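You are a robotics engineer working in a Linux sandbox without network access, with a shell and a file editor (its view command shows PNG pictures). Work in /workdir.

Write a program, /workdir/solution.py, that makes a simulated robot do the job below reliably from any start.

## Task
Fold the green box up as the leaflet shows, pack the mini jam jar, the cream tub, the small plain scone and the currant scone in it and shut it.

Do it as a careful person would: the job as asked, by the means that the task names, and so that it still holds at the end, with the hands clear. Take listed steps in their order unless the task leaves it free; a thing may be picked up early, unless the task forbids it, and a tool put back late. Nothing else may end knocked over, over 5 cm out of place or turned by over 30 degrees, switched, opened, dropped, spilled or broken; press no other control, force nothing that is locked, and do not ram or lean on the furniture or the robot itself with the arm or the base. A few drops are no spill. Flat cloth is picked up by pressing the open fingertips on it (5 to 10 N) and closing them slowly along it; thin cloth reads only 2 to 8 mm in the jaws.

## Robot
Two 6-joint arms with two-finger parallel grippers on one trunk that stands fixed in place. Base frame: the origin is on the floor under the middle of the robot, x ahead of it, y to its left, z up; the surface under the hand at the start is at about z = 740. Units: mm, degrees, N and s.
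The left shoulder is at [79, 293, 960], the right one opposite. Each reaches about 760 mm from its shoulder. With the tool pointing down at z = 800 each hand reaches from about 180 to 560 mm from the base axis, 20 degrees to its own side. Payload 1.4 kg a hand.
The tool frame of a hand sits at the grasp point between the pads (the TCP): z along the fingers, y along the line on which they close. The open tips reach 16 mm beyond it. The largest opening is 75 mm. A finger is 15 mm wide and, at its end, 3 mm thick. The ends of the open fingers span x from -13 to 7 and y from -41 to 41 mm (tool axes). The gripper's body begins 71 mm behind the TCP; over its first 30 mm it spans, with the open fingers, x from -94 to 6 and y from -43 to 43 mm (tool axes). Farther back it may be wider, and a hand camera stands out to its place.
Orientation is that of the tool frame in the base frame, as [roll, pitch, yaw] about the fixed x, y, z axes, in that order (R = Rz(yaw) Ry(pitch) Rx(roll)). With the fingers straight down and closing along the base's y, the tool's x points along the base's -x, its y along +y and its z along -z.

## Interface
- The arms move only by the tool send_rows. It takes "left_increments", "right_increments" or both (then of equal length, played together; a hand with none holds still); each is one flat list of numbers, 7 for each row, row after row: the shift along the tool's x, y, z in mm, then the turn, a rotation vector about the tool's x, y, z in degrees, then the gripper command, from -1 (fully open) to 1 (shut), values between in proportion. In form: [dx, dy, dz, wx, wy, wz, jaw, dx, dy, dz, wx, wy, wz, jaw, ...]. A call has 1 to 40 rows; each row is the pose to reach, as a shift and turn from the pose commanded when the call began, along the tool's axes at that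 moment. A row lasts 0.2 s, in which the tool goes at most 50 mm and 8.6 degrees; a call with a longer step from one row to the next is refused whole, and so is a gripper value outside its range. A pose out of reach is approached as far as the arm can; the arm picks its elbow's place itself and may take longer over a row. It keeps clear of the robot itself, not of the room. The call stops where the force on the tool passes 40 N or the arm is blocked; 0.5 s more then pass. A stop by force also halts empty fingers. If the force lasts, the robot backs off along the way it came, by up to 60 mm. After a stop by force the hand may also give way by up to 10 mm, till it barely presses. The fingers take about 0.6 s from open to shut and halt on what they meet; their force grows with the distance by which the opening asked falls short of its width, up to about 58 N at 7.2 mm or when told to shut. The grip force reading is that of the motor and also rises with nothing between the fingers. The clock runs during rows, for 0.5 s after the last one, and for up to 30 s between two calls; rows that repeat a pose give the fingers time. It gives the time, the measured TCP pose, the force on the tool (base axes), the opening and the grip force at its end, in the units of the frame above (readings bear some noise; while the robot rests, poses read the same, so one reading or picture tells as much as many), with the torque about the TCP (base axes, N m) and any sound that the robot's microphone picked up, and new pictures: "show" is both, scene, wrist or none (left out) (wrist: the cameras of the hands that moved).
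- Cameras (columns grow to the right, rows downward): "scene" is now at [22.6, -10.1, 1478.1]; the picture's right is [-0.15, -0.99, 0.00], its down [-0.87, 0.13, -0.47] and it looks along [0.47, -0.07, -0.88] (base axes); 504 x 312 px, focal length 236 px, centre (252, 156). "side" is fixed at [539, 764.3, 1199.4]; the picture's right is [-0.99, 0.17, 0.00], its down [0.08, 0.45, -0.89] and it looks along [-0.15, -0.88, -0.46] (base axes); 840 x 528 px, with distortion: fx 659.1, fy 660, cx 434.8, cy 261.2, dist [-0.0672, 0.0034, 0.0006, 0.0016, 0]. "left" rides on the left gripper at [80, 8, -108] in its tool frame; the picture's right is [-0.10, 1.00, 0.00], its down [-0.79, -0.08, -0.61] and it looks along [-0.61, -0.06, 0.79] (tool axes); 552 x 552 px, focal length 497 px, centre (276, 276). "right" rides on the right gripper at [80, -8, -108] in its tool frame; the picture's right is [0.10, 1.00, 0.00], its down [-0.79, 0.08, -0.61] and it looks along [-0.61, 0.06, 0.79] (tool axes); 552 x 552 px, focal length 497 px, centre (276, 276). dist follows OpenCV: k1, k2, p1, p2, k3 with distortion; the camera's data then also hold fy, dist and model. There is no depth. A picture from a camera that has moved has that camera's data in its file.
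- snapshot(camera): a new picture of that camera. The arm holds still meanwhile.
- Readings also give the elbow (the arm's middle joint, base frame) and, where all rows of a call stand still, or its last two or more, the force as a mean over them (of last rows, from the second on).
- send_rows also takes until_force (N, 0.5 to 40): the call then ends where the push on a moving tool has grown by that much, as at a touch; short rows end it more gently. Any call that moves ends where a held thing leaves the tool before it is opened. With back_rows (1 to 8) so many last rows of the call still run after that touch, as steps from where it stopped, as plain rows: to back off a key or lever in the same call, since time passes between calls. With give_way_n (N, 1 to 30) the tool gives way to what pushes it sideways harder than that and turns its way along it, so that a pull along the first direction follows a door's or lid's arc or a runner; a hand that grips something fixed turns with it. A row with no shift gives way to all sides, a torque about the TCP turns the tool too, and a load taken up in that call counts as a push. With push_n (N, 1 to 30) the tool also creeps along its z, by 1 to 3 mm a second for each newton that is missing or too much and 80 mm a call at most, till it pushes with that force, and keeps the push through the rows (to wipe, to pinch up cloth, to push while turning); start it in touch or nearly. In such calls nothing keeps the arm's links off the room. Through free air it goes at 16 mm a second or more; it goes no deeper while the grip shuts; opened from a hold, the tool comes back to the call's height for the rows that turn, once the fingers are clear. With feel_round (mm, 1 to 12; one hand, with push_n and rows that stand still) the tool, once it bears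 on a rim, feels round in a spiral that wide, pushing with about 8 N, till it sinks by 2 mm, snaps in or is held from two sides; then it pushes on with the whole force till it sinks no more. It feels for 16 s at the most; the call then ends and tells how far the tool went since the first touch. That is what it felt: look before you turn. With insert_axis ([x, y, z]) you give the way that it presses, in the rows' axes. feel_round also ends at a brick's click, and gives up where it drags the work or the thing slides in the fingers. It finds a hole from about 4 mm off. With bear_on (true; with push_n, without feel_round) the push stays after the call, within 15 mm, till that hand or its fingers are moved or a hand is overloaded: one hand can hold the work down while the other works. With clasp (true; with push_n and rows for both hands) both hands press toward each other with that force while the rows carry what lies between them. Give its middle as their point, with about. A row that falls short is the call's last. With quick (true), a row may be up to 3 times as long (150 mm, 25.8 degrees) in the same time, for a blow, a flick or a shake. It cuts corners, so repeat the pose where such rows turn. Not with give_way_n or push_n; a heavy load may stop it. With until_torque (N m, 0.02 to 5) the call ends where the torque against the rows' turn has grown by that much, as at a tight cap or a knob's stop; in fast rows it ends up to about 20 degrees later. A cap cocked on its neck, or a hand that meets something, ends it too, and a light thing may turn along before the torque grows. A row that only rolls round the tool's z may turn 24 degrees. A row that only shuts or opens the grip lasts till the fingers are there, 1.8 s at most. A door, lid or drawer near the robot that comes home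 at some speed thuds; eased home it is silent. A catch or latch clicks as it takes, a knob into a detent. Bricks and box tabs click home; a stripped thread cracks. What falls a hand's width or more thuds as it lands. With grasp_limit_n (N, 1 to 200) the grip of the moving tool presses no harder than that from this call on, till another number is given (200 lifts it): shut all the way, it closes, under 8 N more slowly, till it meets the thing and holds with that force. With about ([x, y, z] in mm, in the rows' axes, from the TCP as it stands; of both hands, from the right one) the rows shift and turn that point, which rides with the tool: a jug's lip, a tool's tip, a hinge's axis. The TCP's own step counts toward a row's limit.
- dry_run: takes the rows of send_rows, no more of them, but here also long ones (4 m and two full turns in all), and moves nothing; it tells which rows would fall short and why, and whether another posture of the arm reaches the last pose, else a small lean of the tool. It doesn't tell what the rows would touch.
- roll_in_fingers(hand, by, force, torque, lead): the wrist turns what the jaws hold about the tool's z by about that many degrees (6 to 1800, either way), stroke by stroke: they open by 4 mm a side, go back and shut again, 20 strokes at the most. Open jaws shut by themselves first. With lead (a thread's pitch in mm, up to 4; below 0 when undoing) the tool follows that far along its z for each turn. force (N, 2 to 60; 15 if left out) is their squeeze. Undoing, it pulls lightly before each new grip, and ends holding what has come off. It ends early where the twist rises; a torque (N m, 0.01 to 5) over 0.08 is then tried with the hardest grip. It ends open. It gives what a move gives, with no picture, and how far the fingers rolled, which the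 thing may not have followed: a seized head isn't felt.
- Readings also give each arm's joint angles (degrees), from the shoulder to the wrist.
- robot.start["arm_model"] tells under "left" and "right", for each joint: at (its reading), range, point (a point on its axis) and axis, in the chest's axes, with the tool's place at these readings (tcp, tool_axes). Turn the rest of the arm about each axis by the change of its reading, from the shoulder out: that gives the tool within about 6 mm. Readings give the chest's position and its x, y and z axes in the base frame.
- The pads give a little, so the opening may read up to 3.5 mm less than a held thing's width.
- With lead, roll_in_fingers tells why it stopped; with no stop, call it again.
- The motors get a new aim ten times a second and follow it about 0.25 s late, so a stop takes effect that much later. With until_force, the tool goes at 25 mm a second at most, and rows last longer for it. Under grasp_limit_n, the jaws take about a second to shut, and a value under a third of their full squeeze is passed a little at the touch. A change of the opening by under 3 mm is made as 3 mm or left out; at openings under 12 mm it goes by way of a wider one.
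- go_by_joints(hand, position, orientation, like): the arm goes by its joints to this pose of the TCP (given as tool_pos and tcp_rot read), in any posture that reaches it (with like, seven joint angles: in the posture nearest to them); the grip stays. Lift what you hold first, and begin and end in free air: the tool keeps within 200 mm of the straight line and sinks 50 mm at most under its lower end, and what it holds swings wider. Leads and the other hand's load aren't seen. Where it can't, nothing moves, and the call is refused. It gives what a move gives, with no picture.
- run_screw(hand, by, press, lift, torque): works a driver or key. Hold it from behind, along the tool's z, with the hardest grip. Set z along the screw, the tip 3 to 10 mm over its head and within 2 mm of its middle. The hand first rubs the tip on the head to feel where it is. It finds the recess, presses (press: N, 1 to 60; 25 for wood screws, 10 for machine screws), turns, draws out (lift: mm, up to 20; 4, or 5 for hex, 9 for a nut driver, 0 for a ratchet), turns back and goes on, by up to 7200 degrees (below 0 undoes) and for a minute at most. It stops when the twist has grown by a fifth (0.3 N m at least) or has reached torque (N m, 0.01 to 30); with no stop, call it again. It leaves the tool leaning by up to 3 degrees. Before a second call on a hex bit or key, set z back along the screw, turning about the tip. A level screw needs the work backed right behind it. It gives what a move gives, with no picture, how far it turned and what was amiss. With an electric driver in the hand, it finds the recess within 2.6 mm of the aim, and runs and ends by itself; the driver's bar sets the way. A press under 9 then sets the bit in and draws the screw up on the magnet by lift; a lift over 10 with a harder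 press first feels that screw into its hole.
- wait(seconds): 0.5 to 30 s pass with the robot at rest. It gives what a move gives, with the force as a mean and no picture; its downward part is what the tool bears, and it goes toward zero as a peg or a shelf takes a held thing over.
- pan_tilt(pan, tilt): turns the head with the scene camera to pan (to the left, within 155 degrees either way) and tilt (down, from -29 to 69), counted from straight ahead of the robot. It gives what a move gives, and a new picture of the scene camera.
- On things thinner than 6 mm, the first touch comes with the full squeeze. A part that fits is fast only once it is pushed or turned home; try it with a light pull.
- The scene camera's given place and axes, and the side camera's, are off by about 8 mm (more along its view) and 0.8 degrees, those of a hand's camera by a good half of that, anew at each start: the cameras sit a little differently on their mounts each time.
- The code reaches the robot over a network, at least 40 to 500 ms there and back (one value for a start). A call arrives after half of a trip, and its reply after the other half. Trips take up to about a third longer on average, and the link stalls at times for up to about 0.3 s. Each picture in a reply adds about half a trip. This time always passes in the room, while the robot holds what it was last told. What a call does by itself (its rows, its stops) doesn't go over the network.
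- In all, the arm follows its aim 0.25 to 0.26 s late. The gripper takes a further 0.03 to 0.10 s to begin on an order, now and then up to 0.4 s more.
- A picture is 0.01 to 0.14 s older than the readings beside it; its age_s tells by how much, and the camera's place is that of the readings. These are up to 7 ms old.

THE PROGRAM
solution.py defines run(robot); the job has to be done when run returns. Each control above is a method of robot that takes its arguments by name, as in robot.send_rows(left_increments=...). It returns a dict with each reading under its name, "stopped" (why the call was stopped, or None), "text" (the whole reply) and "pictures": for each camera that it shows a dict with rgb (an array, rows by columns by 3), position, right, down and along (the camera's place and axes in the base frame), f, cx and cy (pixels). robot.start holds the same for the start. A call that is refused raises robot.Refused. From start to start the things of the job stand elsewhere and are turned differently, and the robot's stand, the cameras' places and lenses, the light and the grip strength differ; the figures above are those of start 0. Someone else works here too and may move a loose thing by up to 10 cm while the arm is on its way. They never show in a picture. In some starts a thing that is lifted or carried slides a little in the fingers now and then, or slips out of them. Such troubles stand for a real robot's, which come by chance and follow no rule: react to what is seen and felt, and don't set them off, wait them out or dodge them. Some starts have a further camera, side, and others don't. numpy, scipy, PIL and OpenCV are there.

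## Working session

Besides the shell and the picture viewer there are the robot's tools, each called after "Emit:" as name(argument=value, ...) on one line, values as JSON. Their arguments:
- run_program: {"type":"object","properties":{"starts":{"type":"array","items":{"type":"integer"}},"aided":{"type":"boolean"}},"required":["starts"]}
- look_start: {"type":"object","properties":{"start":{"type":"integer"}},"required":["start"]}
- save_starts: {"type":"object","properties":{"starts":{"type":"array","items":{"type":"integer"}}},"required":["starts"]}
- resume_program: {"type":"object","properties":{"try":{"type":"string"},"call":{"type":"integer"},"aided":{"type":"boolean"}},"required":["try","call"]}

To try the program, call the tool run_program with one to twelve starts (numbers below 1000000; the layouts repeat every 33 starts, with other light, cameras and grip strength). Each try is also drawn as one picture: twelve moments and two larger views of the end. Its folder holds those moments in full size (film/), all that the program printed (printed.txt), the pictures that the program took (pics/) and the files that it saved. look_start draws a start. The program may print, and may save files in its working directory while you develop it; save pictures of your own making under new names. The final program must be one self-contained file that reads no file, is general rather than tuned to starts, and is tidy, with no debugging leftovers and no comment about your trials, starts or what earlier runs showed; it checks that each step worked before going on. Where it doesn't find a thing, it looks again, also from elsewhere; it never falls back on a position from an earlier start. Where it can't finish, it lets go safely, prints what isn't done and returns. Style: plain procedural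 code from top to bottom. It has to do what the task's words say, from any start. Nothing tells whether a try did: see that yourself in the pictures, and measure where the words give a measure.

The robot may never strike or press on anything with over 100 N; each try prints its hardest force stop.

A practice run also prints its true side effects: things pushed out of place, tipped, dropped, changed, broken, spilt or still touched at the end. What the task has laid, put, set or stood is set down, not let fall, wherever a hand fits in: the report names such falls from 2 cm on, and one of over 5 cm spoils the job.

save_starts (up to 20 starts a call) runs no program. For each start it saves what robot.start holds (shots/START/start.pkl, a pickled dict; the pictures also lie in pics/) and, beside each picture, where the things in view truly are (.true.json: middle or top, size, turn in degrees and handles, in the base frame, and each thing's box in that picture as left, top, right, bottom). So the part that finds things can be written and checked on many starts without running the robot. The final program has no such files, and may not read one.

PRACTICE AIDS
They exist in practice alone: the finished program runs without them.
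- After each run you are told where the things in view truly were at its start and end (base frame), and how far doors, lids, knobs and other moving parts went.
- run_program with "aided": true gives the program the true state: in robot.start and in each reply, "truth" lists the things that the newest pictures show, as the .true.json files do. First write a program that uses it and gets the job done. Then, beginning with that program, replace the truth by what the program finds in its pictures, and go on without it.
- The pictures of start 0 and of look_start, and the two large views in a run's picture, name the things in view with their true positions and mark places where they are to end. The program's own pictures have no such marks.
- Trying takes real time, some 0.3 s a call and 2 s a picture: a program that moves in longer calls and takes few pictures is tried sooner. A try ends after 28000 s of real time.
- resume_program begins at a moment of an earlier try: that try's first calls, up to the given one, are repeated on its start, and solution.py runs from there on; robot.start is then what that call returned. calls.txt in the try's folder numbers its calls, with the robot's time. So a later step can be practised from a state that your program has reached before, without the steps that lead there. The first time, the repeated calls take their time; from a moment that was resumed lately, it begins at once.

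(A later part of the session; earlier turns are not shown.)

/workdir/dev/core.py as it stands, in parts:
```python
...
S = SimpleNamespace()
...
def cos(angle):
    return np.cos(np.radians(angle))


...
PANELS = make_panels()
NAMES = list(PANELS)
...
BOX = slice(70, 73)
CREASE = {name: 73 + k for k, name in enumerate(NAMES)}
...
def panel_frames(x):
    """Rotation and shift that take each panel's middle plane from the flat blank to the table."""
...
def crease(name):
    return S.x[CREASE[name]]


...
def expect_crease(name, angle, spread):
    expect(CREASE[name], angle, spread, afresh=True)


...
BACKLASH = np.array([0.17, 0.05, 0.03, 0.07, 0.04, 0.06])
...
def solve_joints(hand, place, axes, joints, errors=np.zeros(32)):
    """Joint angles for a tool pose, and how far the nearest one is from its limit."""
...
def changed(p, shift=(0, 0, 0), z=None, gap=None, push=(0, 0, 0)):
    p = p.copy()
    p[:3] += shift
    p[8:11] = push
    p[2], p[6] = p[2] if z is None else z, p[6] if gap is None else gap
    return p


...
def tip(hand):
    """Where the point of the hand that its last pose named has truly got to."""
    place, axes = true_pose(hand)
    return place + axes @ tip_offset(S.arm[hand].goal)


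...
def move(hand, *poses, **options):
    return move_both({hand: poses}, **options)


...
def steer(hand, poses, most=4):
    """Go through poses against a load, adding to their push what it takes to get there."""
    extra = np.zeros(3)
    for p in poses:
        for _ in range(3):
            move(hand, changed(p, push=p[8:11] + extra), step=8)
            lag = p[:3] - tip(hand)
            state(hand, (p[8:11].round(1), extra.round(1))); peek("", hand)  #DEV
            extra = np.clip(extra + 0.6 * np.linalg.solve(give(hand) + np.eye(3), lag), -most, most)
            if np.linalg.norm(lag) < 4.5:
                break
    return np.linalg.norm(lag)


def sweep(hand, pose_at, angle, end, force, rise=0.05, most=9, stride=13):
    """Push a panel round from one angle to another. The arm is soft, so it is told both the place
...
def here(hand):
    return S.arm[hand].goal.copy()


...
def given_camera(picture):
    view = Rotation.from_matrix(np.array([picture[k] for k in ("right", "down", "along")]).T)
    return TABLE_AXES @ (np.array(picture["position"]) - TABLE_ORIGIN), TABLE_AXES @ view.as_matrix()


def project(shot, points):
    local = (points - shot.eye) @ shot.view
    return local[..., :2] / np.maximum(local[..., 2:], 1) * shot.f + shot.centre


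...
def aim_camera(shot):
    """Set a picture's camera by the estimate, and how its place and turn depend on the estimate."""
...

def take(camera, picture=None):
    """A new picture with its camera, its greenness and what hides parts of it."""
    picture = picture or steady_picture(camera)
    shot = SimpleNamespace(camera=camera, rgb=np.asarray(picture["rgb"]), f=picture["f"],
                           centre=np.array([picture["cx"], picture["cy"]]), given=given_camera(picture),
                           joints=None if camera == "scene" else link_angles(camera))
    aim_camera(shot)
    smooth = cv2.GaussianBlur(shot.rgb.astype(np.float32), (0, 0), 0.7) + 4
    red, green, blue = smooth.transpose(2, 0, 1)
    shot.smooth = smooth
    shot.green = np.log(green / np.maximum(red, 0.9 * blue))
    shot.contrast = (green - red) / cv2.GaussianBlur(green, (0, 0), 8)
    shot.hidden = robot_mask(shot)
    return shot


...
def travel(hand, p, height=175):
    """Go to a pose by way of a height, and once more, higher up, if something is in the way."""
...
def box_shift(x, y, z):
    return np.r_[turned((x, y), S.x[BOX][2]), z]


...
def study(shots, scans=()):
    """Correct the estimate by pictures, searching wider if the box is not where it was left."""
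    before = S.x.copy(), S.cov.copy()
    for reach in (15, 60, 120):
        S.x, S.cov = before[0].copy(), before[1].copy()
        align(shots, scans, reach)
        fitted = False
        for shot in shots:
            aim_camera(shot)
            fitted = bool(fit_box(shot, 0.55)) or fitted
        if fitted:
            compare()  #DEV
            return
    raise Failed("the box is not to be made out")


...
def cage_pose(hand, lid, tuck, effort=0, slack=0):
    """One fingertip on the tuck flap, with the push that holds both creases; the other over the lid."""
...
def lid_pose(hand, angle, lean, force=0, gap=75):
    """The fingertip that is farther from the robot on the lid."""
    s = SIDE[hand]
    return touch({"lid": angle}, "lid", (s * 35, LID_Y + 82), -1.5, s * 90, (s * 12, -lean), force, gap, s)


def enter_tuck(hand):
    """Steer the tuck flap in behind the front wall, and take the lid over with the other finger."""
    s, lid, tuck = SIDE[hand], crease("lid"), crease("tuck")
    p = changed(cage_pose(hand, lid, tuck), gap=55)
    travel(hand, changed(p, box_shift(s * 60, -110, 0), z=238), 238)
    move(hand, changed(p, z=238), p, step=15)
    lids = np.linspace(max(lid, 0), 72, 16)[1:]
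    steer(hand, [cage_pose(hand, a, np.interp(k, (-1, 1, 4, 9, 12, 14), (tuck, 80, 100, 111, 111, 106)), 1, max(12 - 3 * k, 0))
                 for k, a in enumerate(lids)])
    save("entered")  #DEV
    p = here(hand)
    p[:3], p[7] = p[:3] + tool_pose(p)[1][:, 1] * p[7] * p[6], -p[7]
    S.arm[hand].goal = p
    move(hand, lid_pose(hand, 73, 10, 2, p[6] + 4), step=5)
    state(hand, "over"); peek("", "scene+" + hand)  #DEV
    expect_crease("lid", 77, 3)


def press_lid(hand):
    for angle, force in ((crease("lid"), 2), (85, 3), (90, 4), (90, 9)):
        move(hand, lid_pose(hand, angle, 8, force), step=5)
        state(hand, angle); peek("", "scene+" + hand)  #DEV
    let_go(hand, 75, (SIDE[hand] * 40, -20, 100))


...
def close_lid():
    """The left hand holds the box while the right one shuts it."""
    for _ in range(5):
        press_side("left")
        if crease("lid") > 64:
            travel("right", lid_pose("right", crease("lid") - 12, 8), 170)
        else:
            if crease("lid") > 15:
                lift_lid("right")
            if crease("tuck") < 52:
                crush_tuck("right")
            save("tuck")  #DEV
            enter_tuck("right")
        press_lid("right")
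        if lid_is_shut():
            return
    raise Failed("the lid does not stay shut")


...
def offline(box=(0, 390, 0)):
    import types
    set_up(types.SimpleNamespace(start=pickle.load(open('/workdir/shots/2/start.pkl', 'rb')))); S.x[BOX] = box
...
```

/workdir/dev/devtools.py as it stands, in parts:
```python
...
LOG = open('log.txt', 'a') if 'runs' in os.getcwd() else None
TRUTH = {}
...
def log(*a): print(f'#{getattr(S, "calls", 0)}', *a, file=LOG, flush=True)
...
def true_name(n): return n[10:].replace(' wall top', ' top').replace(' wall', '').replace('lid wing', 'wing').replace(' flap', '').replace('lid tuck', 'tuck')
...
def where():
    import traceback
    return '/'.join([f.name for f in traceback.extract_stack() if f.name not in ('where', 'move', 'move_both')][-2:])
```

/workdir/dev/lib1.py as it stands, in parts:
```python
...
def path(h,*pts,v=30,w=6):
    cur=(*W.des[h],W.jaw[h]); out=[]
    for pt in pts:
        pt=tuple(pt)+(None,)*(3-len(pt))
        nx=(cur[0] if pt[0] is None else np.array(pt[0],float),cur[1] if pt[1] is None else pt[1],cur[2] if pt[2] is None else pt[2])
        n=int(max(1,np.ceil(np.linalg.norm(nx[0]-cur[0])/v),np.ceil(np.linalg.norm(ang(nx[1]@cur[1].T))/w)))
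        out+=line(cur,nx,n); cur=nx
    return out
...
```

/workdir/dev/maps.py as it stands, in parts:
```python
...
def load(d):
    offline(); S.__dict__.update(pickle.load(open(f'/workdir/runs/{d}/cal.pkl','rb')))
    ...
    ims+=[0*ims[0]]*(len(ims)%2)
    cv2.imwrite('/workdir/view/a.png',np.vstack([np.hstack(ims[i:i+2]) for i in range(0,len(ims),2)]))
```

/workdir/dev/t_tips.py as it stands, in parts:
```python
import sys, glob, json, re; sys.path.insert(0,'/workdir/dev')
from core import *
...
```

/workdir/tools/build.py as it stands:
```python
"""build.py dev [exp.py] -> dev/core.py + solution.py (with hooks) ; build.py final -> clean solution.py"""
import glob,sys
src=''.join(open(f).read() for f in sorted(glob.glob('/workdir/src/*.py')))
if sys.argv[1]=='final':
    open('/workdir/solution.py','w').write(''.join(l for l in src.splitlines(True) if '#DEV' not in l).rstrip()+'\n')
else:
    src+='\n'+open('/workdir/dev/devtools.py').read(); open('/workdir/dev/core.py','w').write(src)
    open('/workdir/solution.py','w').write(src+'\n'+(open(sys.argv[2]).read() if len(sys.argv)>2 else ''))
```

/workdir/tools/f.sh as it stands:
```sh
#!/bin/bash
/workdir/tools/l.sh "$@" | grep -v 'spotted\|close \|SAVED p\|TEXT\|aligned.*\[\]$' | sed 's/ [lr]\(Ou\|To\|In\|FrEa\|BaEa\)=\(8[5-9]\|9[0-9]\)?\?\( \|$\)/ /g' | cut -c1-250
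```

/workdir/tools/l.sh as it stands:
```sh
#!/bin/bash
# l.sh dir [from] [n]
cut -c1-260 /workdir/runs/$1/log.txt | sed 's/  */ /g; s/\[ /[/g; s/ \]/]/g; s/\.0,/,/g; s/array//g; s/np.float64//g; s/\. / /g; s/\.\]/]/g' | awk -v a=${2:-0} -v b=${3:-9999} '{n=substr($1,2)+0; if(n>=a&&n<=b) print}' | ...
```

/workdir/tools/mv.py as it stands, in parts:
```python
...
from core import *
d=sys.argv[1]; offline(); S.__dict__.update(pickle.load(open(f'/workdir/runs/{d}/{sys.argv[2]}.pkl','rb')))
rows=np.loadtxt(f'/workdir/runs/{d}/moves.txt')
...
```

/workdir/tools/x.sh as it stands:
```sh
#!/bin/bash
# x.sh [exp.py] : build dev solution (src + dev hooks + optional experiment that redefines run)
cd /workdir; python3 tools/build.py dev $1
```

View /workdir/runs/093_start342/film.png

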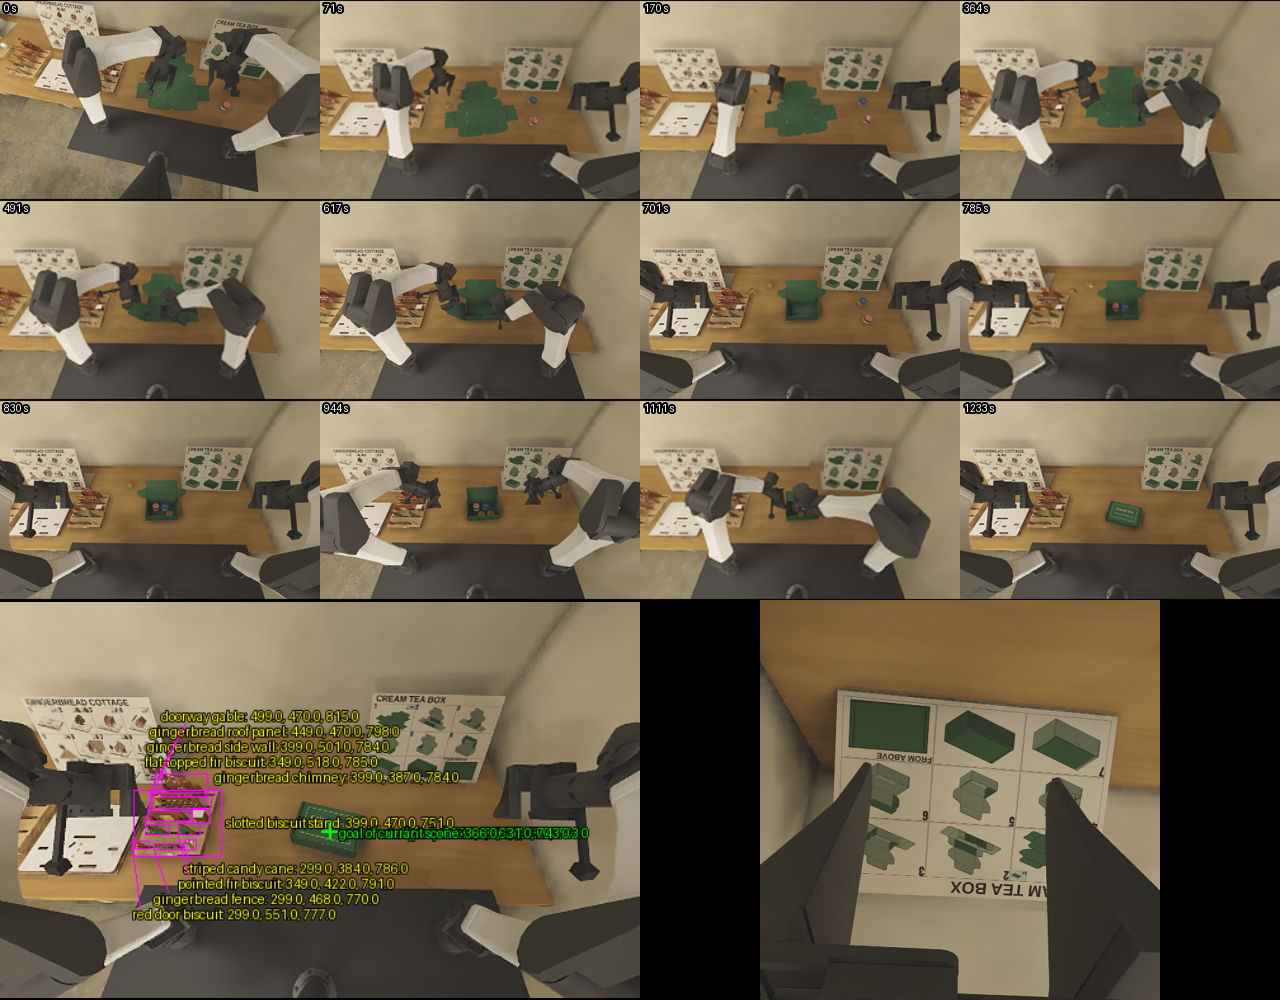

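```bash
cd /workdir; tools/f.sh 093_start342 433 596 | cut -c1-170 | awk 'NR<=16 || /CMP|STOP|SAVED|over| 85| 90 r/' | sed 's/Fr=88.* Li=/Li=/; s/lOu.*//' | head -70
```

```text
#433 aligned [-9.8 0 0] [('lid', 0, 3), ('tuck', 57, 57)]
#433 CMP [15.9 395.7 5.1] d[-6.1 -5.3 0.1] Li=11/-1 Tu=57/54 lTo=90/94 lIn=90/86 lBaEa=90 lWi=96/92 rTo=90? rFrEa=90? rWi=94?
#433 SAVED tuck
#436 (([-0 , 0.5, -1.9]), ([0., 0., 0])) r tip [36.6 3.8 187.8] err [1.2 4.7 -1.5] F [-0.5 2.9 1] gap 43.9 
#437 (([-0 , 0.5, -1.9]), ([-0 , -0.4, 0.4])) r tip [35.9 2 188.1] err [0.6 2.9 -1.3] F [-1.6 3.4 0.9] gap 43.9 
#438 (([-0.1, 1 , -2.3]), ([-0 , -0.7, 0.7])) r tip [34.5 -0.2 182.9] err [-1.3 8.9 5.1] F [-1.7 3.9 2.6] gap 43.9 
#439 (([-0.1, 1 , -2.3]), ([-0.1, -1.3, 0.2])) r tip [34.2 -1.7 182] err [-1.4 7.5 4.3] F [0.4 0.3 3.8] gap 43.9 
#440 (([-0.1, 1 , -2.3]), ([-0.1, -1.7, -0.1])) r tip [33.8 -4.1 181.2] err [-1.6 5 3.5] F [2.5 -2.1 4.2] gap 43.9 
#441 (([-0.1, 1.4, -2.5]), ([-0.1, -2 , -0.4])) r tip [34.3 -6.6 178.3] err [-1.6 9.3 9.7] F [-0.8 3.8 6.5] gap 41.1 
#442 (([-0.1, 1.4, -2.5]), ([-0.3, -2.4, -1.6])) r tip [33.8 -6.8 178.2] err [-2 9 9.6] F [4.2 -0.8 7.4] gap 41.1 
#443 (([-0.1, 1.4, -2.5]), ([-0.6, -2.8, -2.8])) r tip [33.8 -7.3 177.9] err [-2 8.5 9.3] F [2.3 0.3 8.3] gap 41.3 
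#444 EXTRA {'stopped in row 2 (right hand)': 'the held thing left the tool; the commanded pose is now the measured one'}
#444 STOP enter_tuck/steer stopped in row 2 (right hand): the held thing left the tool; the commanded pose is now the measured one []
#446 (([-0.2, 1.8, -2.6]), ([-0.8, -3.1, -3.9])) r tip [32.1 -11.6 175] err [-3.7 9.4 15.8] F [3 -0.2 14.5] gap 39.4 
#447 (([-0.2, 1.8, -2.6]), ([-1.1, -3.2, -4])) r tip [32.1 -11.7 174.8] err [-3.7 9.3 15.7] F [3.8 -1.6 11.9] gap 39.4 
#448 (([-0.2, 1.8, -2.6]), ([-1.4, -3.3, -4])) r tip [31.4 -11.7 175.2] err [-4.4 9.2 16] F [2.9 0.2 12.8] gap 39.4 
#479 SAVED entered
#480 over r tip [38.9 -36.5 83.8] err [5.8 -21.3 -10.4] F [3.4 -4 0.2] gap 48.3 
#482 85 r tip [40.2 -43.7 64] err [7.4 -24.5 -13.4] F [-0.3 0.7 1.5] gap 75.0 
#483 90 r tip [41.7 -47.5 53.4] err [9.2 -27.5 -16.9] F [1.9 0.1 2.2] gap 75.0 
#484 90 r tip [47.2 -59.9 43.8] err [15.7 -39.4 -26.5] F [-0.6 0.4 1.9] gap 75.0 
#493 CMP [12.6 395.9 4.4] d[-6.4 -4.1 0.4] Li=3? Tu=66/69 lTo=90? lFrEa=90? lWi=96? rTo=90/82 rIn=90/97 rBaEa=90 rWi=93/91
#495 SAVED tuck
#538 SAVED entered
#539 over r tip [29.5 61.8 182.2] err [-11.3 76 88] F [4.6 -1.8 18.1] gap 49.0 
#541 STOP close_lid/press_lid stopped in row 3 (right hand): the arm was blocked (hand on something outside); the commanded pose is now the measured one []
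#544 85 r tip [29.3 20.9 117.6] err [-8.7 39.1 40.1] F [4.3 0.5 14.8] gap 75.1 
#545 90 r tip [28.4 23.3 112.6] err [-9.8 42 42.3] F [5.6 -0.6 16.6] gap 75.1 
#546 90 r tip [28.7 22.1 109.7] err [-9.4 40.8 39.4] F [5.7 1.5 20] gap 75.1 
#555 CMP [22.4 365.2 -5.7] d[-7.6 3.2 9.3] Li=59/18 Tu=66/71 lTo=90? lFrEa=90? lWi=96? rTo=90/82 rIn=90/97 rBaEa=90 rWi=93/91
#558 STOP lift_lid/travel None ["right hand out of reach, approached as far as the arm can: row 15 (row 15: the arm would meet the robot's body; short by 11.0 mm and 0.0 
#565 CMP [24.7 357.5 -14] d[-5.3 -4.5 1] Li=-1/-2 Tu=65? lTo=90/94 lIn=90/85 lBaEa=90 lWi=93/92 rTo=90? rFrEa=90? rWi=93/91
#565 SAVED tuck
#584 SAVED entered
#585 over r tip [34.2 -15.6 94.3] err [-1 -0.6 0.2] F [3.2 -1.6 0.8] gap 49.0 
#587 85 r tip [34.1 -13.6 78.2] err [0.4 5.1 0.7] F [0.4 1.4 2.6] gap 75.0 
#588 90 r tip [34.1 -14.9 69.8] err [0.2 4.4 -0.5] F [0 2.3 3.6] gap 75.0 
#589 90 r tip [35.1 -17.4 67.1] err [0.5 1.7 -3.2] F [1.4 3.5 7.3] gap 75.0 
#595 CMP [23.5 357.4 -14.4] d[-6.5 -4.6 0.6] Li=92? Tu=86? lTo=90? lFrEa=90? lWi=93? rTo=90/82 rIn=90/97 rBaEa=90 rWi=93/91
#596 SAVED shut
```

```bash
cd /workdir; for d in runs/09[23]_*; do echo ${d: -3} $(grep -B2 'SAVED tuck\|SAVED wings' $d/log.txt | grep 'CMP' | sed 's/  */ /g' | grep -o 'Li=[^ ]*\|Tu=[^ ]*\|Ba=[^ ]*\|CMP' | tr '\n' ' ') '|' $(awk '/SAVED tuck/{f=1} /SAVED entered/{f=0} f&&/ tip /' $d/log.txt | sed 's/.*err \[//; s/\].*//' | awk '{printf "%d ", sqrt($1*$1+$2*$2+$3*$3)}' | cut -c1-110); done | grep CMP; ls runs/093_start342/pics | tail -60 | grep png | tr '\n' ' '; grep -n '^43[0-3]' runs/093_start342/calls.txt | cut -c1-60
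```

```text
333 CMP Ba=89? Tu=39? CMP Ba=89 Li=4/1 Tu=57? | 2 5 1 6 4 1 2 1 3 3 0 4 5 3 4 4 1 1 2 2
337 CMP Ba=89? Li=6? Tu=40? CMP Ba=89 Tu=55 | 4 2 7 3 6 1 2 6 6 6 3 3 5 5 2 3 2 2 2 3 4 5 3
339 CMP Ba=89? Tu=42? CMP Ba=89 Li=2/-1 Tu=56 | 3 7 3 5 2 2 3 5 5 5 5 5 2 2 2 6 6 6 9 9 8 5 5 4 1 2 3
352 CMP Ba=89? Tu=40? CMP Ba=89 Tu=55 | 4 2 5 2 7 1 3 4 4 3 5 4 3 2 4 3 2 2 5 5 5 10 10 8 6 3
335 CMP Ba=89? Li=6? Tu=40? CMP Ba=89 Li=2/-1 Tu=56 | 5 2 6 2 5 1 3 3 4 4 9 5 3 2 6 5 5 3 2 3 2 1 3
336 CMP Ba=89? Tu=43? CMP Ba=89 Tu=57 | 4 7 3 4 3 2 4 4 6 5 3 3 6 5 3 10 11 10 11 9 7 6 5 5 3 1 1 2
338 CMP Ba=90? Li=4? Tu=44? CMP Ba=90 Tu=55? | 6 3 6 3 4 2 2 4 4 5 4 4 3 5 4 3 8 8 8 9 8 7 7 7 5 2 3 2 1
340 CMP Ba=90? Li=-2? Tu=42? CMP Ba=90 Tu=55 | 4 1 4 6 3 4 3 5 5 5 3 4 4 3 5 5 0 17 17 16 12 9 9 5 6 6 4 5 5 2
342 CMP Ba=89? Tu=40? CMP Ba=89 Li=11/-1 Tu=57/54 CMP Ba=89? Li=3? Tu=66/69 CMP Ba=89 Li=-1/-2 Tu=65? | 5 3 10 8 6 13 13 12 18 18 18 26 26 26 33 33 34 40 40 40 46 46 46 54 54 54 62 62 62 67 67 67 73 73 73 82 82 82
343 CMP Ba=89? Li=2? Tu=41? CMP Ba=89 Li=2/-1 Tu=56? | 4 1 5 2 5 2 2 4 4 3 8 8 5 2 4 7 7 7 8 8 7 7 5 5 5 5 4 2 3
349 CMP Ba=90? Li=4? Tu=43? CMP Ba=90 Tu=55 | 5 3 6 3 4 3 3 6 6 6 3 2 4 5 4 2 13 12 11 12 11 9 5 6 6 4 3 1
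350 CMP Ba=89? Tu=40? CMP Ba=89 Tu=57/54 | 4 1 5 2 4 2 3 4 4 4 3 8 8 4 3 3 2 7 7 7 9 8 7 8 6 5 3
351 CMP Ba=89? Li=4? Tu=40? CMP Ba=89 Tu=56 | 3 7 3 5 3 2 4 6 6 5 2 2 6 4 0 9 9 8 9 8 7 5 5 4 2 1 1
360_right.png 373_scene.png 374_scene.png 377_right.png 379_right.png 392_scene.png 393_scene.png 396_left.png 398_left.png 411_scene.png 412_scene.png 415_left.png 418_left.png 431_scene.png 441_scene.png 442_left.png 453_scene.png 454_right.png 459_scene.png 460_left.png 472_scene.png 473_right.png 533_scene.png 534_right.png 596_scene.png 597_right.png 606_scene.png 607_right.png 636_scene.png 637_right.png 430:430 967.9 s send_rows
431:431 971.5 s send_rows
432:432 971.8 s snapshot
433:433 972.2 s snapshot
```

```bash
cd /workdir; cat > dev/overlay.py <<'E'
# overlay.py DIR pkl pic... [name=angle...] : the pickled estimate drawn into pictures (hand pictures by the arm's last joints)
import sys, pickle, json; sys.path.insert(0,'/workdir/dev')
from core import *
d=sys.argv[1]; offline(); S.__dict__.update(pickle.load(open(f'/workdir/runs/{d}/{sys.argv[2]}.pkl','rb')))
for a in sys.argv[3:]:
    if '=' in a: k,v=a.split('='); S.x[CREASE[k.replace('_',' ')]]=float(v)
ims=[]
for p in sys.argv[3:]:
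    if '=' in p: continue
    j=json.load(open(f'/workdir/runs/{d}/pics/{p}.json')); im=cv2.imread(f'/workdir/runs/{d}/pics/{p}.png'); cam=p.split('_')[1]
    shot=SimpleNamespace(camera=cam,f=j['f'],centre=np.array([j['cx'],j['cy']]),given=given_camera(j),joints=None)
    if cam!='scene':
        eye,view=shot.given; off,mv=S.arm[cam].mount; axes=view@mv.T
        shot.joints=solve_joints(cam,eye-axes@off,axes,S.arm[cam].joints)[0]-BACKLASH*S.arm[cam].way
    aim_camera(shot); k=3 if cam=='scene' else 1
    im=cv2.resize(im,None,fx=k,fy=k,interpolation=cv2.INTER_CUBIC)
    R,t=panel_frames(S.x)
    for i,n in enumerate(NAMES):
        c=np.array(PANELS[n][3])@R[i][:,:2].T+t[i]; cv2.polylines(im,[np.int32(project(shot,c)*k*8)],True,(0,255,255),1,cv2.LINE_AA,3)
    if k>1:
        u,v=np.int32(project(shot,np.r_[S.x[BOX][:2],60])*k); im=np.pad(im,((276,276),(276,276),(0,0)))[v:v+552,u:u+552]
    ims.append(im)
cv2.imwrite('/workdir/view/a.png',np.hstack(ims))
E
rm -f view/a.png; python3 dev/overlay.py 093_start342 wings 472_scene 473_right lid=-1 tuck=54
```

```text
(no output)
```

View /workdir/view/a.png

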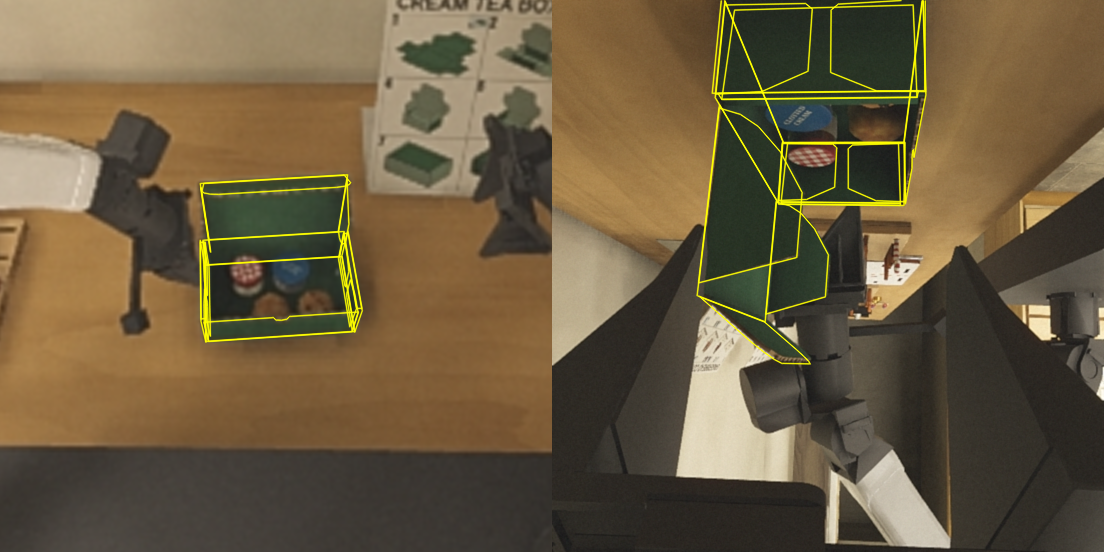

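```bash
cd /workdir; df -h . | tail -1; du -sh runs; tools/l.sh 093_start340 352 384 | cut -c1-170 | grep -v 'aligned\|CMP'; tools/l.sh 093_start349 320 344 | cut -c1-170| grep -v 'aligned\|CMP'; grep -h 'TEXT\|EXTRA' runs/09[23]_*/log.txt | sed 's/^#[0-9]* //' | cut -c1-110 | sort | uniq -c | sort -rn | head -20
```

```text
/dev/vda        252G  4.7G   77G   6% /
2.8G	runs
#352 filled 1.0
#352 SAVED packed2
#353 spotted {'first scone': ([-385., 553]), 'second scone': ([-677., 344])} []
#353 grasp second scone 2.5 left 53 24
#356 close second scone [([-6.9, 3.7])] [([-684.2, 348.1])]
#358 close second scone [([-1.4, -0.9])] [([-685.6, 347.2])]
#360 closed second scone l tip [-662 -41.8 9.5] err [-3.4 -7.2 -2.5] F [1.7 -1.5 2.1] gap 44.8 
#361 EXTRA {'stopped in row 4 (left hand)': 'the held thing left the tool; the commanded pose is now the measured one'}
#361 STOP pack_next/pick stopped in row 4 (left hand): the held thing left the tool; the commanded pose is now the measured one []
#367 spotted {'second scone': ([-677., 341])} []
#367 grasp second scone 2.5 left 53 24
#370 close second scone [([-7.1, 3.9])] [([-683.6, 344.5])]
#372 close second scone [([-0.2, -0.9])] [([-683.8, 343.6])]
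#374 closed second scone l tip [-659.1 -40.9 12.4] err [-1 -2.7 0.4] F [0.4 0.1 0.5] gap 41.2 
#379 put second scone l tip [43.9 -23 15] err [-0.1 -1.7 0] F [0.3 0 2.2] gap 41.2 
#384 filled 1.0
#384 SAVED packed3
#320 filled 1.0
#320 SAVED packed1
#321 spotted {'jar': ([352., 527]), 'tub': ([311., 638]), 'first scone': ([-350., 577])} []
#321 grasp jar 3.8 right -6 44
#323 close jar [([3.5, 3])] [([355.7, 530.5])]
#325 close jar [] []
#327 spotted {'jar': ([299., 504])} []
#327 grasp jar 3.7 right 0 44
#330 close jar [([2.4, 1.8])] [([301.3, 506.1])]
#332 close jar [([-0.7, 5.2])] [([300.6, 511.3])]
#334 closed jar r tip [304.4 121.3 11.9] err [0.3 -0.6 -0.1] F [-0.2 0.1 2.4] gap 42.5 
#339 put jar r tip [20 26.5 14.9] err [1.9 -2.6 -0.1] F [0.1 0.9 1.8] gap 42.4 
#344 filled 1.0
#344 SAVED packed2
     26 TEXT heard: click, click
     26 EXTRA {'heard': 'click, click'}
      4 EXTRA {'stopped in row 3 (left hand)': 'the force on the tool passed its limit at 40 N (the readings are from 
      3 EXTRA {'stopped in row 4 (left hand)': 'the force on the tool passed its limit at 40 N (the readings are from 
      3 EXTRA {'stopped in row 2 (left hand)': 'the force on the tool passed its limit at 40 N (the readings are from 
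      2 EXTRA {'the right forearm leant on something, up to 9 N': ''}
      2 EXTRA {'stopped in row 6 (left hand)': 'the force on the tool passed its limit at 40 N (the readings are from 
      2 EXTRA {'stopped in row 4 (left hand)': 'the held thing left the tool; the commanded pose is now the measured o
      2 EXTRA {'stopped in row 10 (left hand)': 'the force on the tool passed its limit at 40 N (the readings are from
      1 EXTRA {'the right forearm leant on something, up to 7 N': ''}
      1 EXTRA {'the right forearm leant on something, up to 6 N': ''}
      1 EXTRA {'the right forearm leant on something, up to 16 N': '', 'stopped in row 10 (right hand)': 'the force on
      1 EXTRA {'the right forearm leant on something, up to 11 N': ''}
      1 EXTRA {'stopped in row 5 (right hand)': 'the force on the tool passed its limit at 40 N (the readings are from
      1 EXTRA {'stopped in row 5 (left hand)': 'the force on the tool passed its limit at 40 N (the readings are from 
      1 EXTRA {'stopped in row 4 (right hand)': 'the force on the tool passed its limit at 40 N (the readings are from
      1 EXTRA {'stopped in row 3 (right hand)': 'the arm was blocked (hand on something outside); the commanded pose i
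      1 EXTRA {'stopped in row 3 (left hand)': 'the held thing left the tool; the commanded pose is now the measured o
      1 EXTRA {'stopped in row 21 (left hand)': 'the force on the tool passed its limit at 40 N (the readings are from
      1 EXTRA {'stopped in row 2 (right hand)': 'the held thing left the tool; the commanded pose is now the measured 
```

```bash
cd /workdir; python3 - <<'E'
import sys; sys.path.insert(0,'tools'); from sub import sub
sub('g','''    before = S.x.copy(), S.cov.copy()
''','''    before = S.x.copy(), S.cov.copy()
    note_study(shots, scans)  #DEV
''')
sub('c','''    """Go through poses against a load, adding to their push what it takes to get there."""''','''    """Go through poses against a load, adding to their push what it takes to get there.
    Returns False where something holds the hand back."""''')
sub('c','''            if np.linalg.norm(lag) < 4.5:
                break
    return np.linalg.norm(lag)
''','''            if np.linalg.norm(lag) < 4.5:
                break
        if np.linalg.norm(lag) > 21:
            return False
    return True
''')
sub('h','''    """Steer the tuck flap in behind the front wall, and take the lid over with the other finger."""''','''    """Steer the tuck flap in behind the front wall, and take the lid over with the other finger.
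    Returns whether the hand got so far."""''')
sub('h','''    lids = np.linspace(max(lid, 0), 72, 16)[1:]
    steer(hand, [cage_pose(hand, a, np.interp(k, (-1, 1, 4, 9, 12, 14), (tuck, 80, 100, 111, 111, 106)), 1, max(12 - 3 * k, 0))
                 for k, a in enumerate(lids)])
''','''    tucks = np.interp(range(15), (-1, 1, 4, 9, 12, 14), (tuck, 80, 100, 111, 111, 106))
    if not steer(hand, [cage_pose(hand, angle, tucks[k], 1, max(12 - 3 * k, 0))
                        for k, angle in enumerate(np.linspace(max(lid, 0), 72, 16)[1:])]):
        p = changed(here(hand), tip(hand) - here(hand)[:3], gap=75)
        move(hand, p, p, changed(p, box_shift(s * 30, -20, 0), z=238), step=10)
        return False
''')
sub('h','''    expect_crease("lid", 77, 3)
''','''    expect_crease("lid", 77, 3)
    return True
''')
sub('h','''            travel("right", lid_pose("right", crease("lid") - 12, 8), 170)
''','''            travel("right", lid_pose("right", crease("lid") - 12, 8), 170)
            press_lid("right")
''')
sub('h','''            enter_tuck("right")
        press_lid("right")
''','''            if enter_tuck("right"):
                press_lid("right")
''')
open('dev/devtools.py','a').write('''
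def truth_now():
    b = TRUTH.get('green box'); T = {true_name(n): t['now'] for n, t in TRUTH.items() if 'now' in t and n.startswith('green box')}
    if b: T['floor'] = b['tilt']; T['BOX'] = (-b['centre'][1], b['centre'][0] - 61.5 * (1 - cos(b['tilt'])), b['yaw'] + 90)
    return T
def note_study(shots, scans):
    if LOG is None: return
    os.makedirs('study', exist_ok=True)
    light = [dict(camera=s.camera, png=cv2.imencode('.png', s.rgb)[1], hidden=cv2.imencode('.png', s.hidden)[1], f=s.f, centre=s.centre, given=s.given, joints=s.joints) for s in shots]
    pickle.dump(dict(x=S.x, cov=S.cov, arm=S.arm, shots=light, scans=scans, truth=truth_now(), where=where(), packed=S.packed), open(f'study/{S.calls:03d}.pkl', 'wb'))
def load_study(path):
    global robot_mask
    d = pickle.load(open(path, 'rb')); S.x, S.cov, S.arm, S.packed = d['x'], d['cov'], d['arm'], d['packed']; shots = []
    for l in d['shots']:
        shot = SimpleNamespace(camera=l['camera'], rgb=cv2.imdecode(l['png'], -1), hidden=cv2.imdecode(l['hidden'], -1), f=l['f'], centre=l['centre'], given=l['given'], joints=l['joints'])
        aim_camera(shot); add_colours(shot); shots.append(shot)
    return d, shots
''')
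sub('d','''def take(camera, picture=None):''','''def add_colours(shot):
    shot.smooth = cv2.GaussianBlur(shot.rgb.astype(np.float32), (0, 0), 0.7) + 4
    red, green, blue = shot.smooth.transpose(2, 0, 1)
    shot.green = np.log(green / np.maximum(red, 0.9 * blue))
    shot.contrast = (green - red) / cv2.GaussianBlur(green, (0, 0), 8)


def take(camera, picture=None):''')
sub('d','''    smooth = cv2.GaussianBlur(shot.rgb.astype(np.float32), (0, 0), 0.7) + 4
    red, green, blue = smooth.transpose(2, 0, 1)
    shot.smooth = smooth
    shot.green = np.log(green / np.maximum(red, 0.9 * blue))
    shot.contrast = (green - red) / cv2.GaussianBlur(green, (0, 0), 8)
    shot.hidden''','''    add_colours(shot)
    shot.hidden''')
s=open('dev/devtools.py').read()
s=s.replace("if f.name not in ('where', 'move', 'move_both')][-2:])","if f.name not in ('where', 'move', 'move_both', 'note_study', 'study', 'inspect', 'glance')][-2:])")
open('dev/devtools.py','w').write(s)
E
tools/x.sh; python3 dev/sim.py all 14 2>&1 | tail -5
```

```text
14 site [ 40. 400.   0.] drags 1 parks 3 rows 2903 calls 309 
```

Emit:
run_program(starts=[377,378,379,380,387,388,389,390,391,393,394,395], aided=true)

```text
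start 377: the program ran to its end; ended at 980 s after 451 calls; force stops 0; side effects: none; picture: runs/096_start377/film.png
truly, at the start (base frame, mm): green box middle [405.0, -33.0, 741.0], turned -87.0 degrees; mini jam jar middle [544.0, -250.0, 761.0], turned -159.0 degrees; green box inside top [409.0, -32.0, 743.0], turned -87.0 degrees; cream tub middle [544.0, -432.0, 757.0], turned -12.0 degrees; small plain scone middle [523.0, 219.0, 758.0], turned 166.0 degrees; currant scone middle [344.0, 275.0, 758.0], turned 103.0 degrees; green box left front ear middle [306.0, 90.0, 741.0], turned to -0.0 degrees (shut 90.0, open 0.0); green box left outer wall middle [398.0, 104.0, 741.0], turned to 0.0 degrees (shut 90.0, open 0.0); green box left wall top middle [396.0, 140.0, 741.0], turned to 0.0 degrees (shut 90.0, open 0.0); green box left inner wall middle [394.0, 176.0, 741.0], turned to 0.0 degrees (shut 90.0, open 0.0); green box front wall middle [311.0, -38.0, 741.0], turned to 0.0 degrees (shut 90.0, open 0.0); green box left back ear middle [492.0, 100.0, 741.0], turned to 0.0 degrees (shut 90.0, open 0.0); green box back wall middle [500.0, -27.0, 741.0], turned to -0.0 degrees (shut 90.0, open 0.0); striped candy cane middle [349.0, 384.0, 786.0], turned -90.0 degrees; green box left lid wing middle [587.0, 94.0, 741.0], turned to 0.0 degrees (shut 90.0, open 0.0); gingerbread chimney middle [449.0, 387.0, 784.0], turned -90.0 degrees
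truly, at the end (base frame, mm): green box middle [394.0, -5.0, 741.0], turned -89.0 degrees; mini jam jar middle [414.0, 38.0, 764.0], turned -162.0 degrees; green box inside top [398.0, -5.0, 743.0], turned -89.0 degrees; cream tub middle [416.0, -24.0, 760.0], turned 5.0 degrees; small plain scone middle [368.0, 11.0, 761.0], turned 175.0 degrees; currant scone middle [371.0, -48.0, 761.0], turned 107.0 degrees; striped candy cane middle [349.0, 384.0, 786.0], turned -90.0 degrees; gingerbread fence middle [349.0, 468.0, 770.0], turned -90.0 degrees; pointed fir biscuit middle [399.0, 422.0, 791.0], turned -90.0 degrees; red door biscuit middle [349.0, 551.0, 777.0], turned -90.0 degrees; flat-topped fir biscuit middle [399.0, 518.0, 785.0], turned -90.0 degrees; gingerbread chimney middle [449.0, 387.0, 784.0], turned -90.0 degrees; gingerbread side wall middle [449.0, 501.0, 784.0], turned -90.0 degrees; gingerbread roof panel middle [499.0, 470.0, 798.0], turned -90.0 degrees; slotted biscuit stand middle [449.0, 470.0, 751.0], turned -90.0 degrees; doorway gable middle [549.0, 470.0, 815.0], turned -90.0 degrees
truly, parts that move: green box left front ear turns from 90 (shut) to 0 (open) degrees: -0 at the start, -74.3 to 172 on the way, 89.5 at the end; green box left outer wall turns from 90 (shut) to 0 (open) degrees: 0 at the start, 0 to 90.4 on the way, 89.6 at the end; green box left wall top turns from 90 (shut) to 0 (open) degrees: 0 at the start, 0 to 98.6 on the way, 81.8 at the end; green box left inner wall turns from 90 (shut) to 0 (open) degrees: 0 at the start, 0 to 108.4 on the way, 97.6 at the end; green box front wall turns from 90 (shut) to 0 (open) degrees: 0 at the start, 0 to 160.3 on the way, 89.2 at the end; green box left back ear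 turns from 90 (shut) to 0 (open) degrees: 0 at the start, -1.2 to 169.5 on the way, 89.6 at the end; green box back wall turns from 90 (shut) to 0 (open) degrees: -0 at the start, -0 to 91.1 on the way, 91.1 at the end; green box left lid wing turns from 90 (shut) to 0 (open) degrees: 0 at the start, 0 to 172 on the way, 91.2 at the end

start 378: the program ran to its end; ended at 991 s after 492 calls; force stops 0; side effects: none; picture: runs/096_start378/film.png
truly, at the start (base frame, mm): green box middle [419.0, -14.0, 741.0], turned -95.0 degrees; mini jam jar middle [561.0, -213.0, 761.0], turned 58.0 degrees; green box inside top [423.0, -14.0, 743.0], turned -95.0 degrees; cream tub middle [494.0, -301.0, 757.0], turned 26.0 degrees; small plain scone middle [524.0, 263.0, 758.0], turned -17.0 degrees; currant scone middle [493.0, 391.0, 758.0], turned 132.0 degrees; green box right front ear middle [314.0, -132.0, 741.0], turned to -0.0 degrees (shut 90.0, open 0.0); green box left front ear middle [337.0, 122.0, 741.0], turned to -0.0 degrees (shut 90.0, open 0.0); green box left wall top middle [434.0, 159.0, 741.0], turned to 0.0 degrees (shut 90.0, open 0.0); green box left inner wall middle [437.0, 194.0, 741.0], turned to 0.0 degrees (shut 90.0, open 0.0); green box left outer wall middle [431.0, 122.0, 741.0], turned to 0.0 degrees (shut 90.0, open 0.0); green box right outer wall middle [406.0, -150.0, 741.0], turned to 0.0 degrees (shut 90.0, open 0.0); green box front wall middle [325.0, -5.0, 741.0], turned to 0.0 degrees (shut 90.0, open 0.0); green box right wall top middle [403.0, -186.0, 741.0], turned to 0.0 degrees (shut 90.0, open 0.0); green box right inner wall middle [400.0, -221.0, 741.0], turned to 0.0 degrees (shut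 90.0, open 0.0); green box left back ear middle [523.0, 105.0, 741.0], turned to 0.0 degrees (shut 90.0, open 0.0)
truly, at the end (base frame, mm): green box middle [386.0, 5.0, 741.0], turned -91.0 degrees; mini jam jar middle [412.0, 45.0, 764.0], turned 51.0 degrees; green box inside top [390.0, 5.0, 743.0], turned -91.0 degrees; cream tub middle [410.0, -19.0, 760.0], turned 28.0 degrees; small plain scone middle [362.0, 23.0, 761.0], turned -11.0 degrees; currant scone middle [358.0, -38.0, 761.0], turned 122.0 degrees; striped candy cane middle [399.0, 484.0, 786.0], turned -90.0 degrees; pointed fir biscuit middle [449.0, 522.0, 791.0], turned -90.0 degrees; gingerbread fence middle [399.0, 568.0, 770.0], turned -90.0 degrees; gingerbread chimney middle [499.0, 487.0, 784.0], turned -90.0 degrees; flat-topped fir biscuit middle [449.0, 618.0, 785.0], turned -90.0 degrees; red door biscuit middle [399.0, 651.0, 777.0], turned -90.0 degrees; gingerbread side wall middle [499.0, 601.0, 784.0], turned -90.0 degrees; slotted biscuit stand middle [499.0, 570.0, 751.0], turned -90.0 degrees; gingerbread roof panel middle [549.0, 570.0, 798.0], turned -90.0 degrees; green box left wall top middle [387.0, 105.0, 808.0], turned to 83.7 degrees (shut 90.0, open 0.0)
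truly, parts that move: green box right front ear turns from 90 (shut) to 0 (open) degrees: -0 at the start, -75.1 to 172 on the way, 89.5 at the end; green box left front ear turns from 90 (shut) to 0 (open) degrees: -0 at the start, -75.1 to 172 on the way, 89.5 at the end; green box left wall top turns from 90 (shut) to 0 (open) degrees: 0 at the start, 0 to 98.4 on the way, 83.7 at the end; green box left inner wall turns from 90 (shut) to 0 (open) degrees: 0 at the start, -0.1 to 107.1 on the way, 95.7 at the end; green box left outer wall turns from 90 (shut) to 0 (open) degrees: 0 at the start, 0 to 90.4 on the way, 89.6 at the end; green box right outer wall turns from 90 (shut) to 0 (open) degrees: 0 at the start, 0 to 90.4 on the way, 89.6 at the end; green box front wall turns from 90 (shut) to 0 (open) degrees: 0 at the start, 0 to 160.5 on the way, 89.2 at the end; green box right wall top turns from 90 (shut) to 0 (open) degrees: 0 at the start, -0.1 to 98.6 on the way, 82.4 at the end

start 379: the program ran to its end; ended at 996 s after 461 calls; force stops 1, the hardest at 40 N; side effects: none; picture: runs/096_start379/film.png
truly, at the start (base frame, mm): green box middle [431.0, -56.0, 741.0], turned -89.0 degrees; mini jam jar middle [523.0, -423.0, 761.0], turned -116.0 degrees; green box inside top [435.0, -56.0, 743.0], turned -89.0 degrees; cream tub middle [597.0, -367.0, 757.0], turned 8.0 degrees; small plain scone middle [640.0, 125.0, 758.0], turned -145.0 degrees; currant scone middle [596.0, 238.0, 758.0], turned -25.0 degrees; red door biscuit middle [399.0, 501.0, 777.0], turned -90.0 degrees; gingerbread fence middle [399.0, 418.0, 770.0], turned -90.0 degrees; flat-topped fir biscuit middle [449.0, 468.0, 785.0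], turned -90.0 degrees; striped candy cane middle [399.0, 334.0, 786.0], turned -90.0 degrees; pointed fir biscuit middle [449.0, 372.0, 791.0], turned -90.0 degrees; gingerbread side wall middle [499.0, 451.0, 784.0], turned -90.0 degrees; slotted biscuit stand middle [499.0, 420.0, 751.0], turned -90.0 degrees; gingerbread roof panel middle [549.0, 420.0, 798.0], turned -90.0 degrees; gingerbread chimney middle [499.0, 337.0, 784.0], turned -90.0 degrees; doorway gable middle [599.0, 420.0, 815.0], turned -90.0 degrees
truly, at the end (base frame, mm): green box middle [382.0, -71.0, 741.0], turned -90.0 degrees; mini jam jar middle [405.0, -91.0, 764.0], turned -95.0 degrees; green box inside top [386.0, -71.0, 743.0], turned -90.0 degrees; cream tub middle [356.0, -57.0, 760.0], turned 14.0 degrees; small plain scone middle [406.0, -28.0, 761.0], turned -125.0 degrees; currant scone middle [359.0, -118.0, 761.0], turned -16.0 degrees; striped candy cane middle [399.0, 334.0, 786.0], turned -90.0 degrees; gingerbread fence middle [399.0, 418.0, 770.0], turned -90.0 degrees; red door biscuit middle [399.0, 501.0, 777.0], turned -90.0 degrees; pointed fir biscuit middle [449.0, 372.0, 791.0], turned -90.0 degrees; flat-topped fir biscuit middle [449.0, 468.0, 785.0], turned -90.0 degrees; gingerbread side wall middle [499.0, 451.0, 784.0], turned -90.0 degrees; gingerbread chimney middle [499.0, 337.0, 784.0], turned -90.0 degrees; green box right wall top middle [382.0, -171.0, 808.0], turned to 81.6 degrees (shut 90.0, open 0.0); slotted biscuit stand middle [499.0, 420.0, 751.0], turned -90.0 degrees; gingerbread roof panel middle [549.0, 420.0, 798.0], turned -90.0 degrees
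truly, parts that move: green box right inner wall turns from 90 (shut) to 0 (open) degrees: 0 at the start, -0.1 to 110.6 on the way, 97.7 at the end; green box front wall turns from 90 (shut) to 0 (open) degrees: 0 at the start, 0 to 160.5 on the way, 89.2 at the end; green box left front ear turns from 90 (shut) to 0 (open) degrees: -0 at the start, -74.8 to 172 on the way, 89.5 at the end; green box left outer wall turns from 90 (shut) to 0 (open) degrees: 0 at the start, 0 to 90.4 on the way, 89.6 at the end; green box back wall turns from 90 (shut) to 0 (open) degrees: -0 at the start, -0 to 91.1 on the way, 91.1 at the end; green box left wall top turns from 90 (shut) to 0 (open) degrees: 0 at the start, 0 to 98.5 on the way, 83.6 at the end; green box right front ear turns from 90 (shut) to 0 (open) degrees: -0 at the start, -74.8 to 172 on the way, 89.5 at the end; green box left back ear turns from 90 (shut) to 0 (open) degrees: 0 at the start, -1.2 to 169.1 on the way, 89.6 at the end

start 380: the program ran to its end; ended at 1058 s after 455 calls; force stops 0; side effects: none; picture: runs/096_start380/film.png
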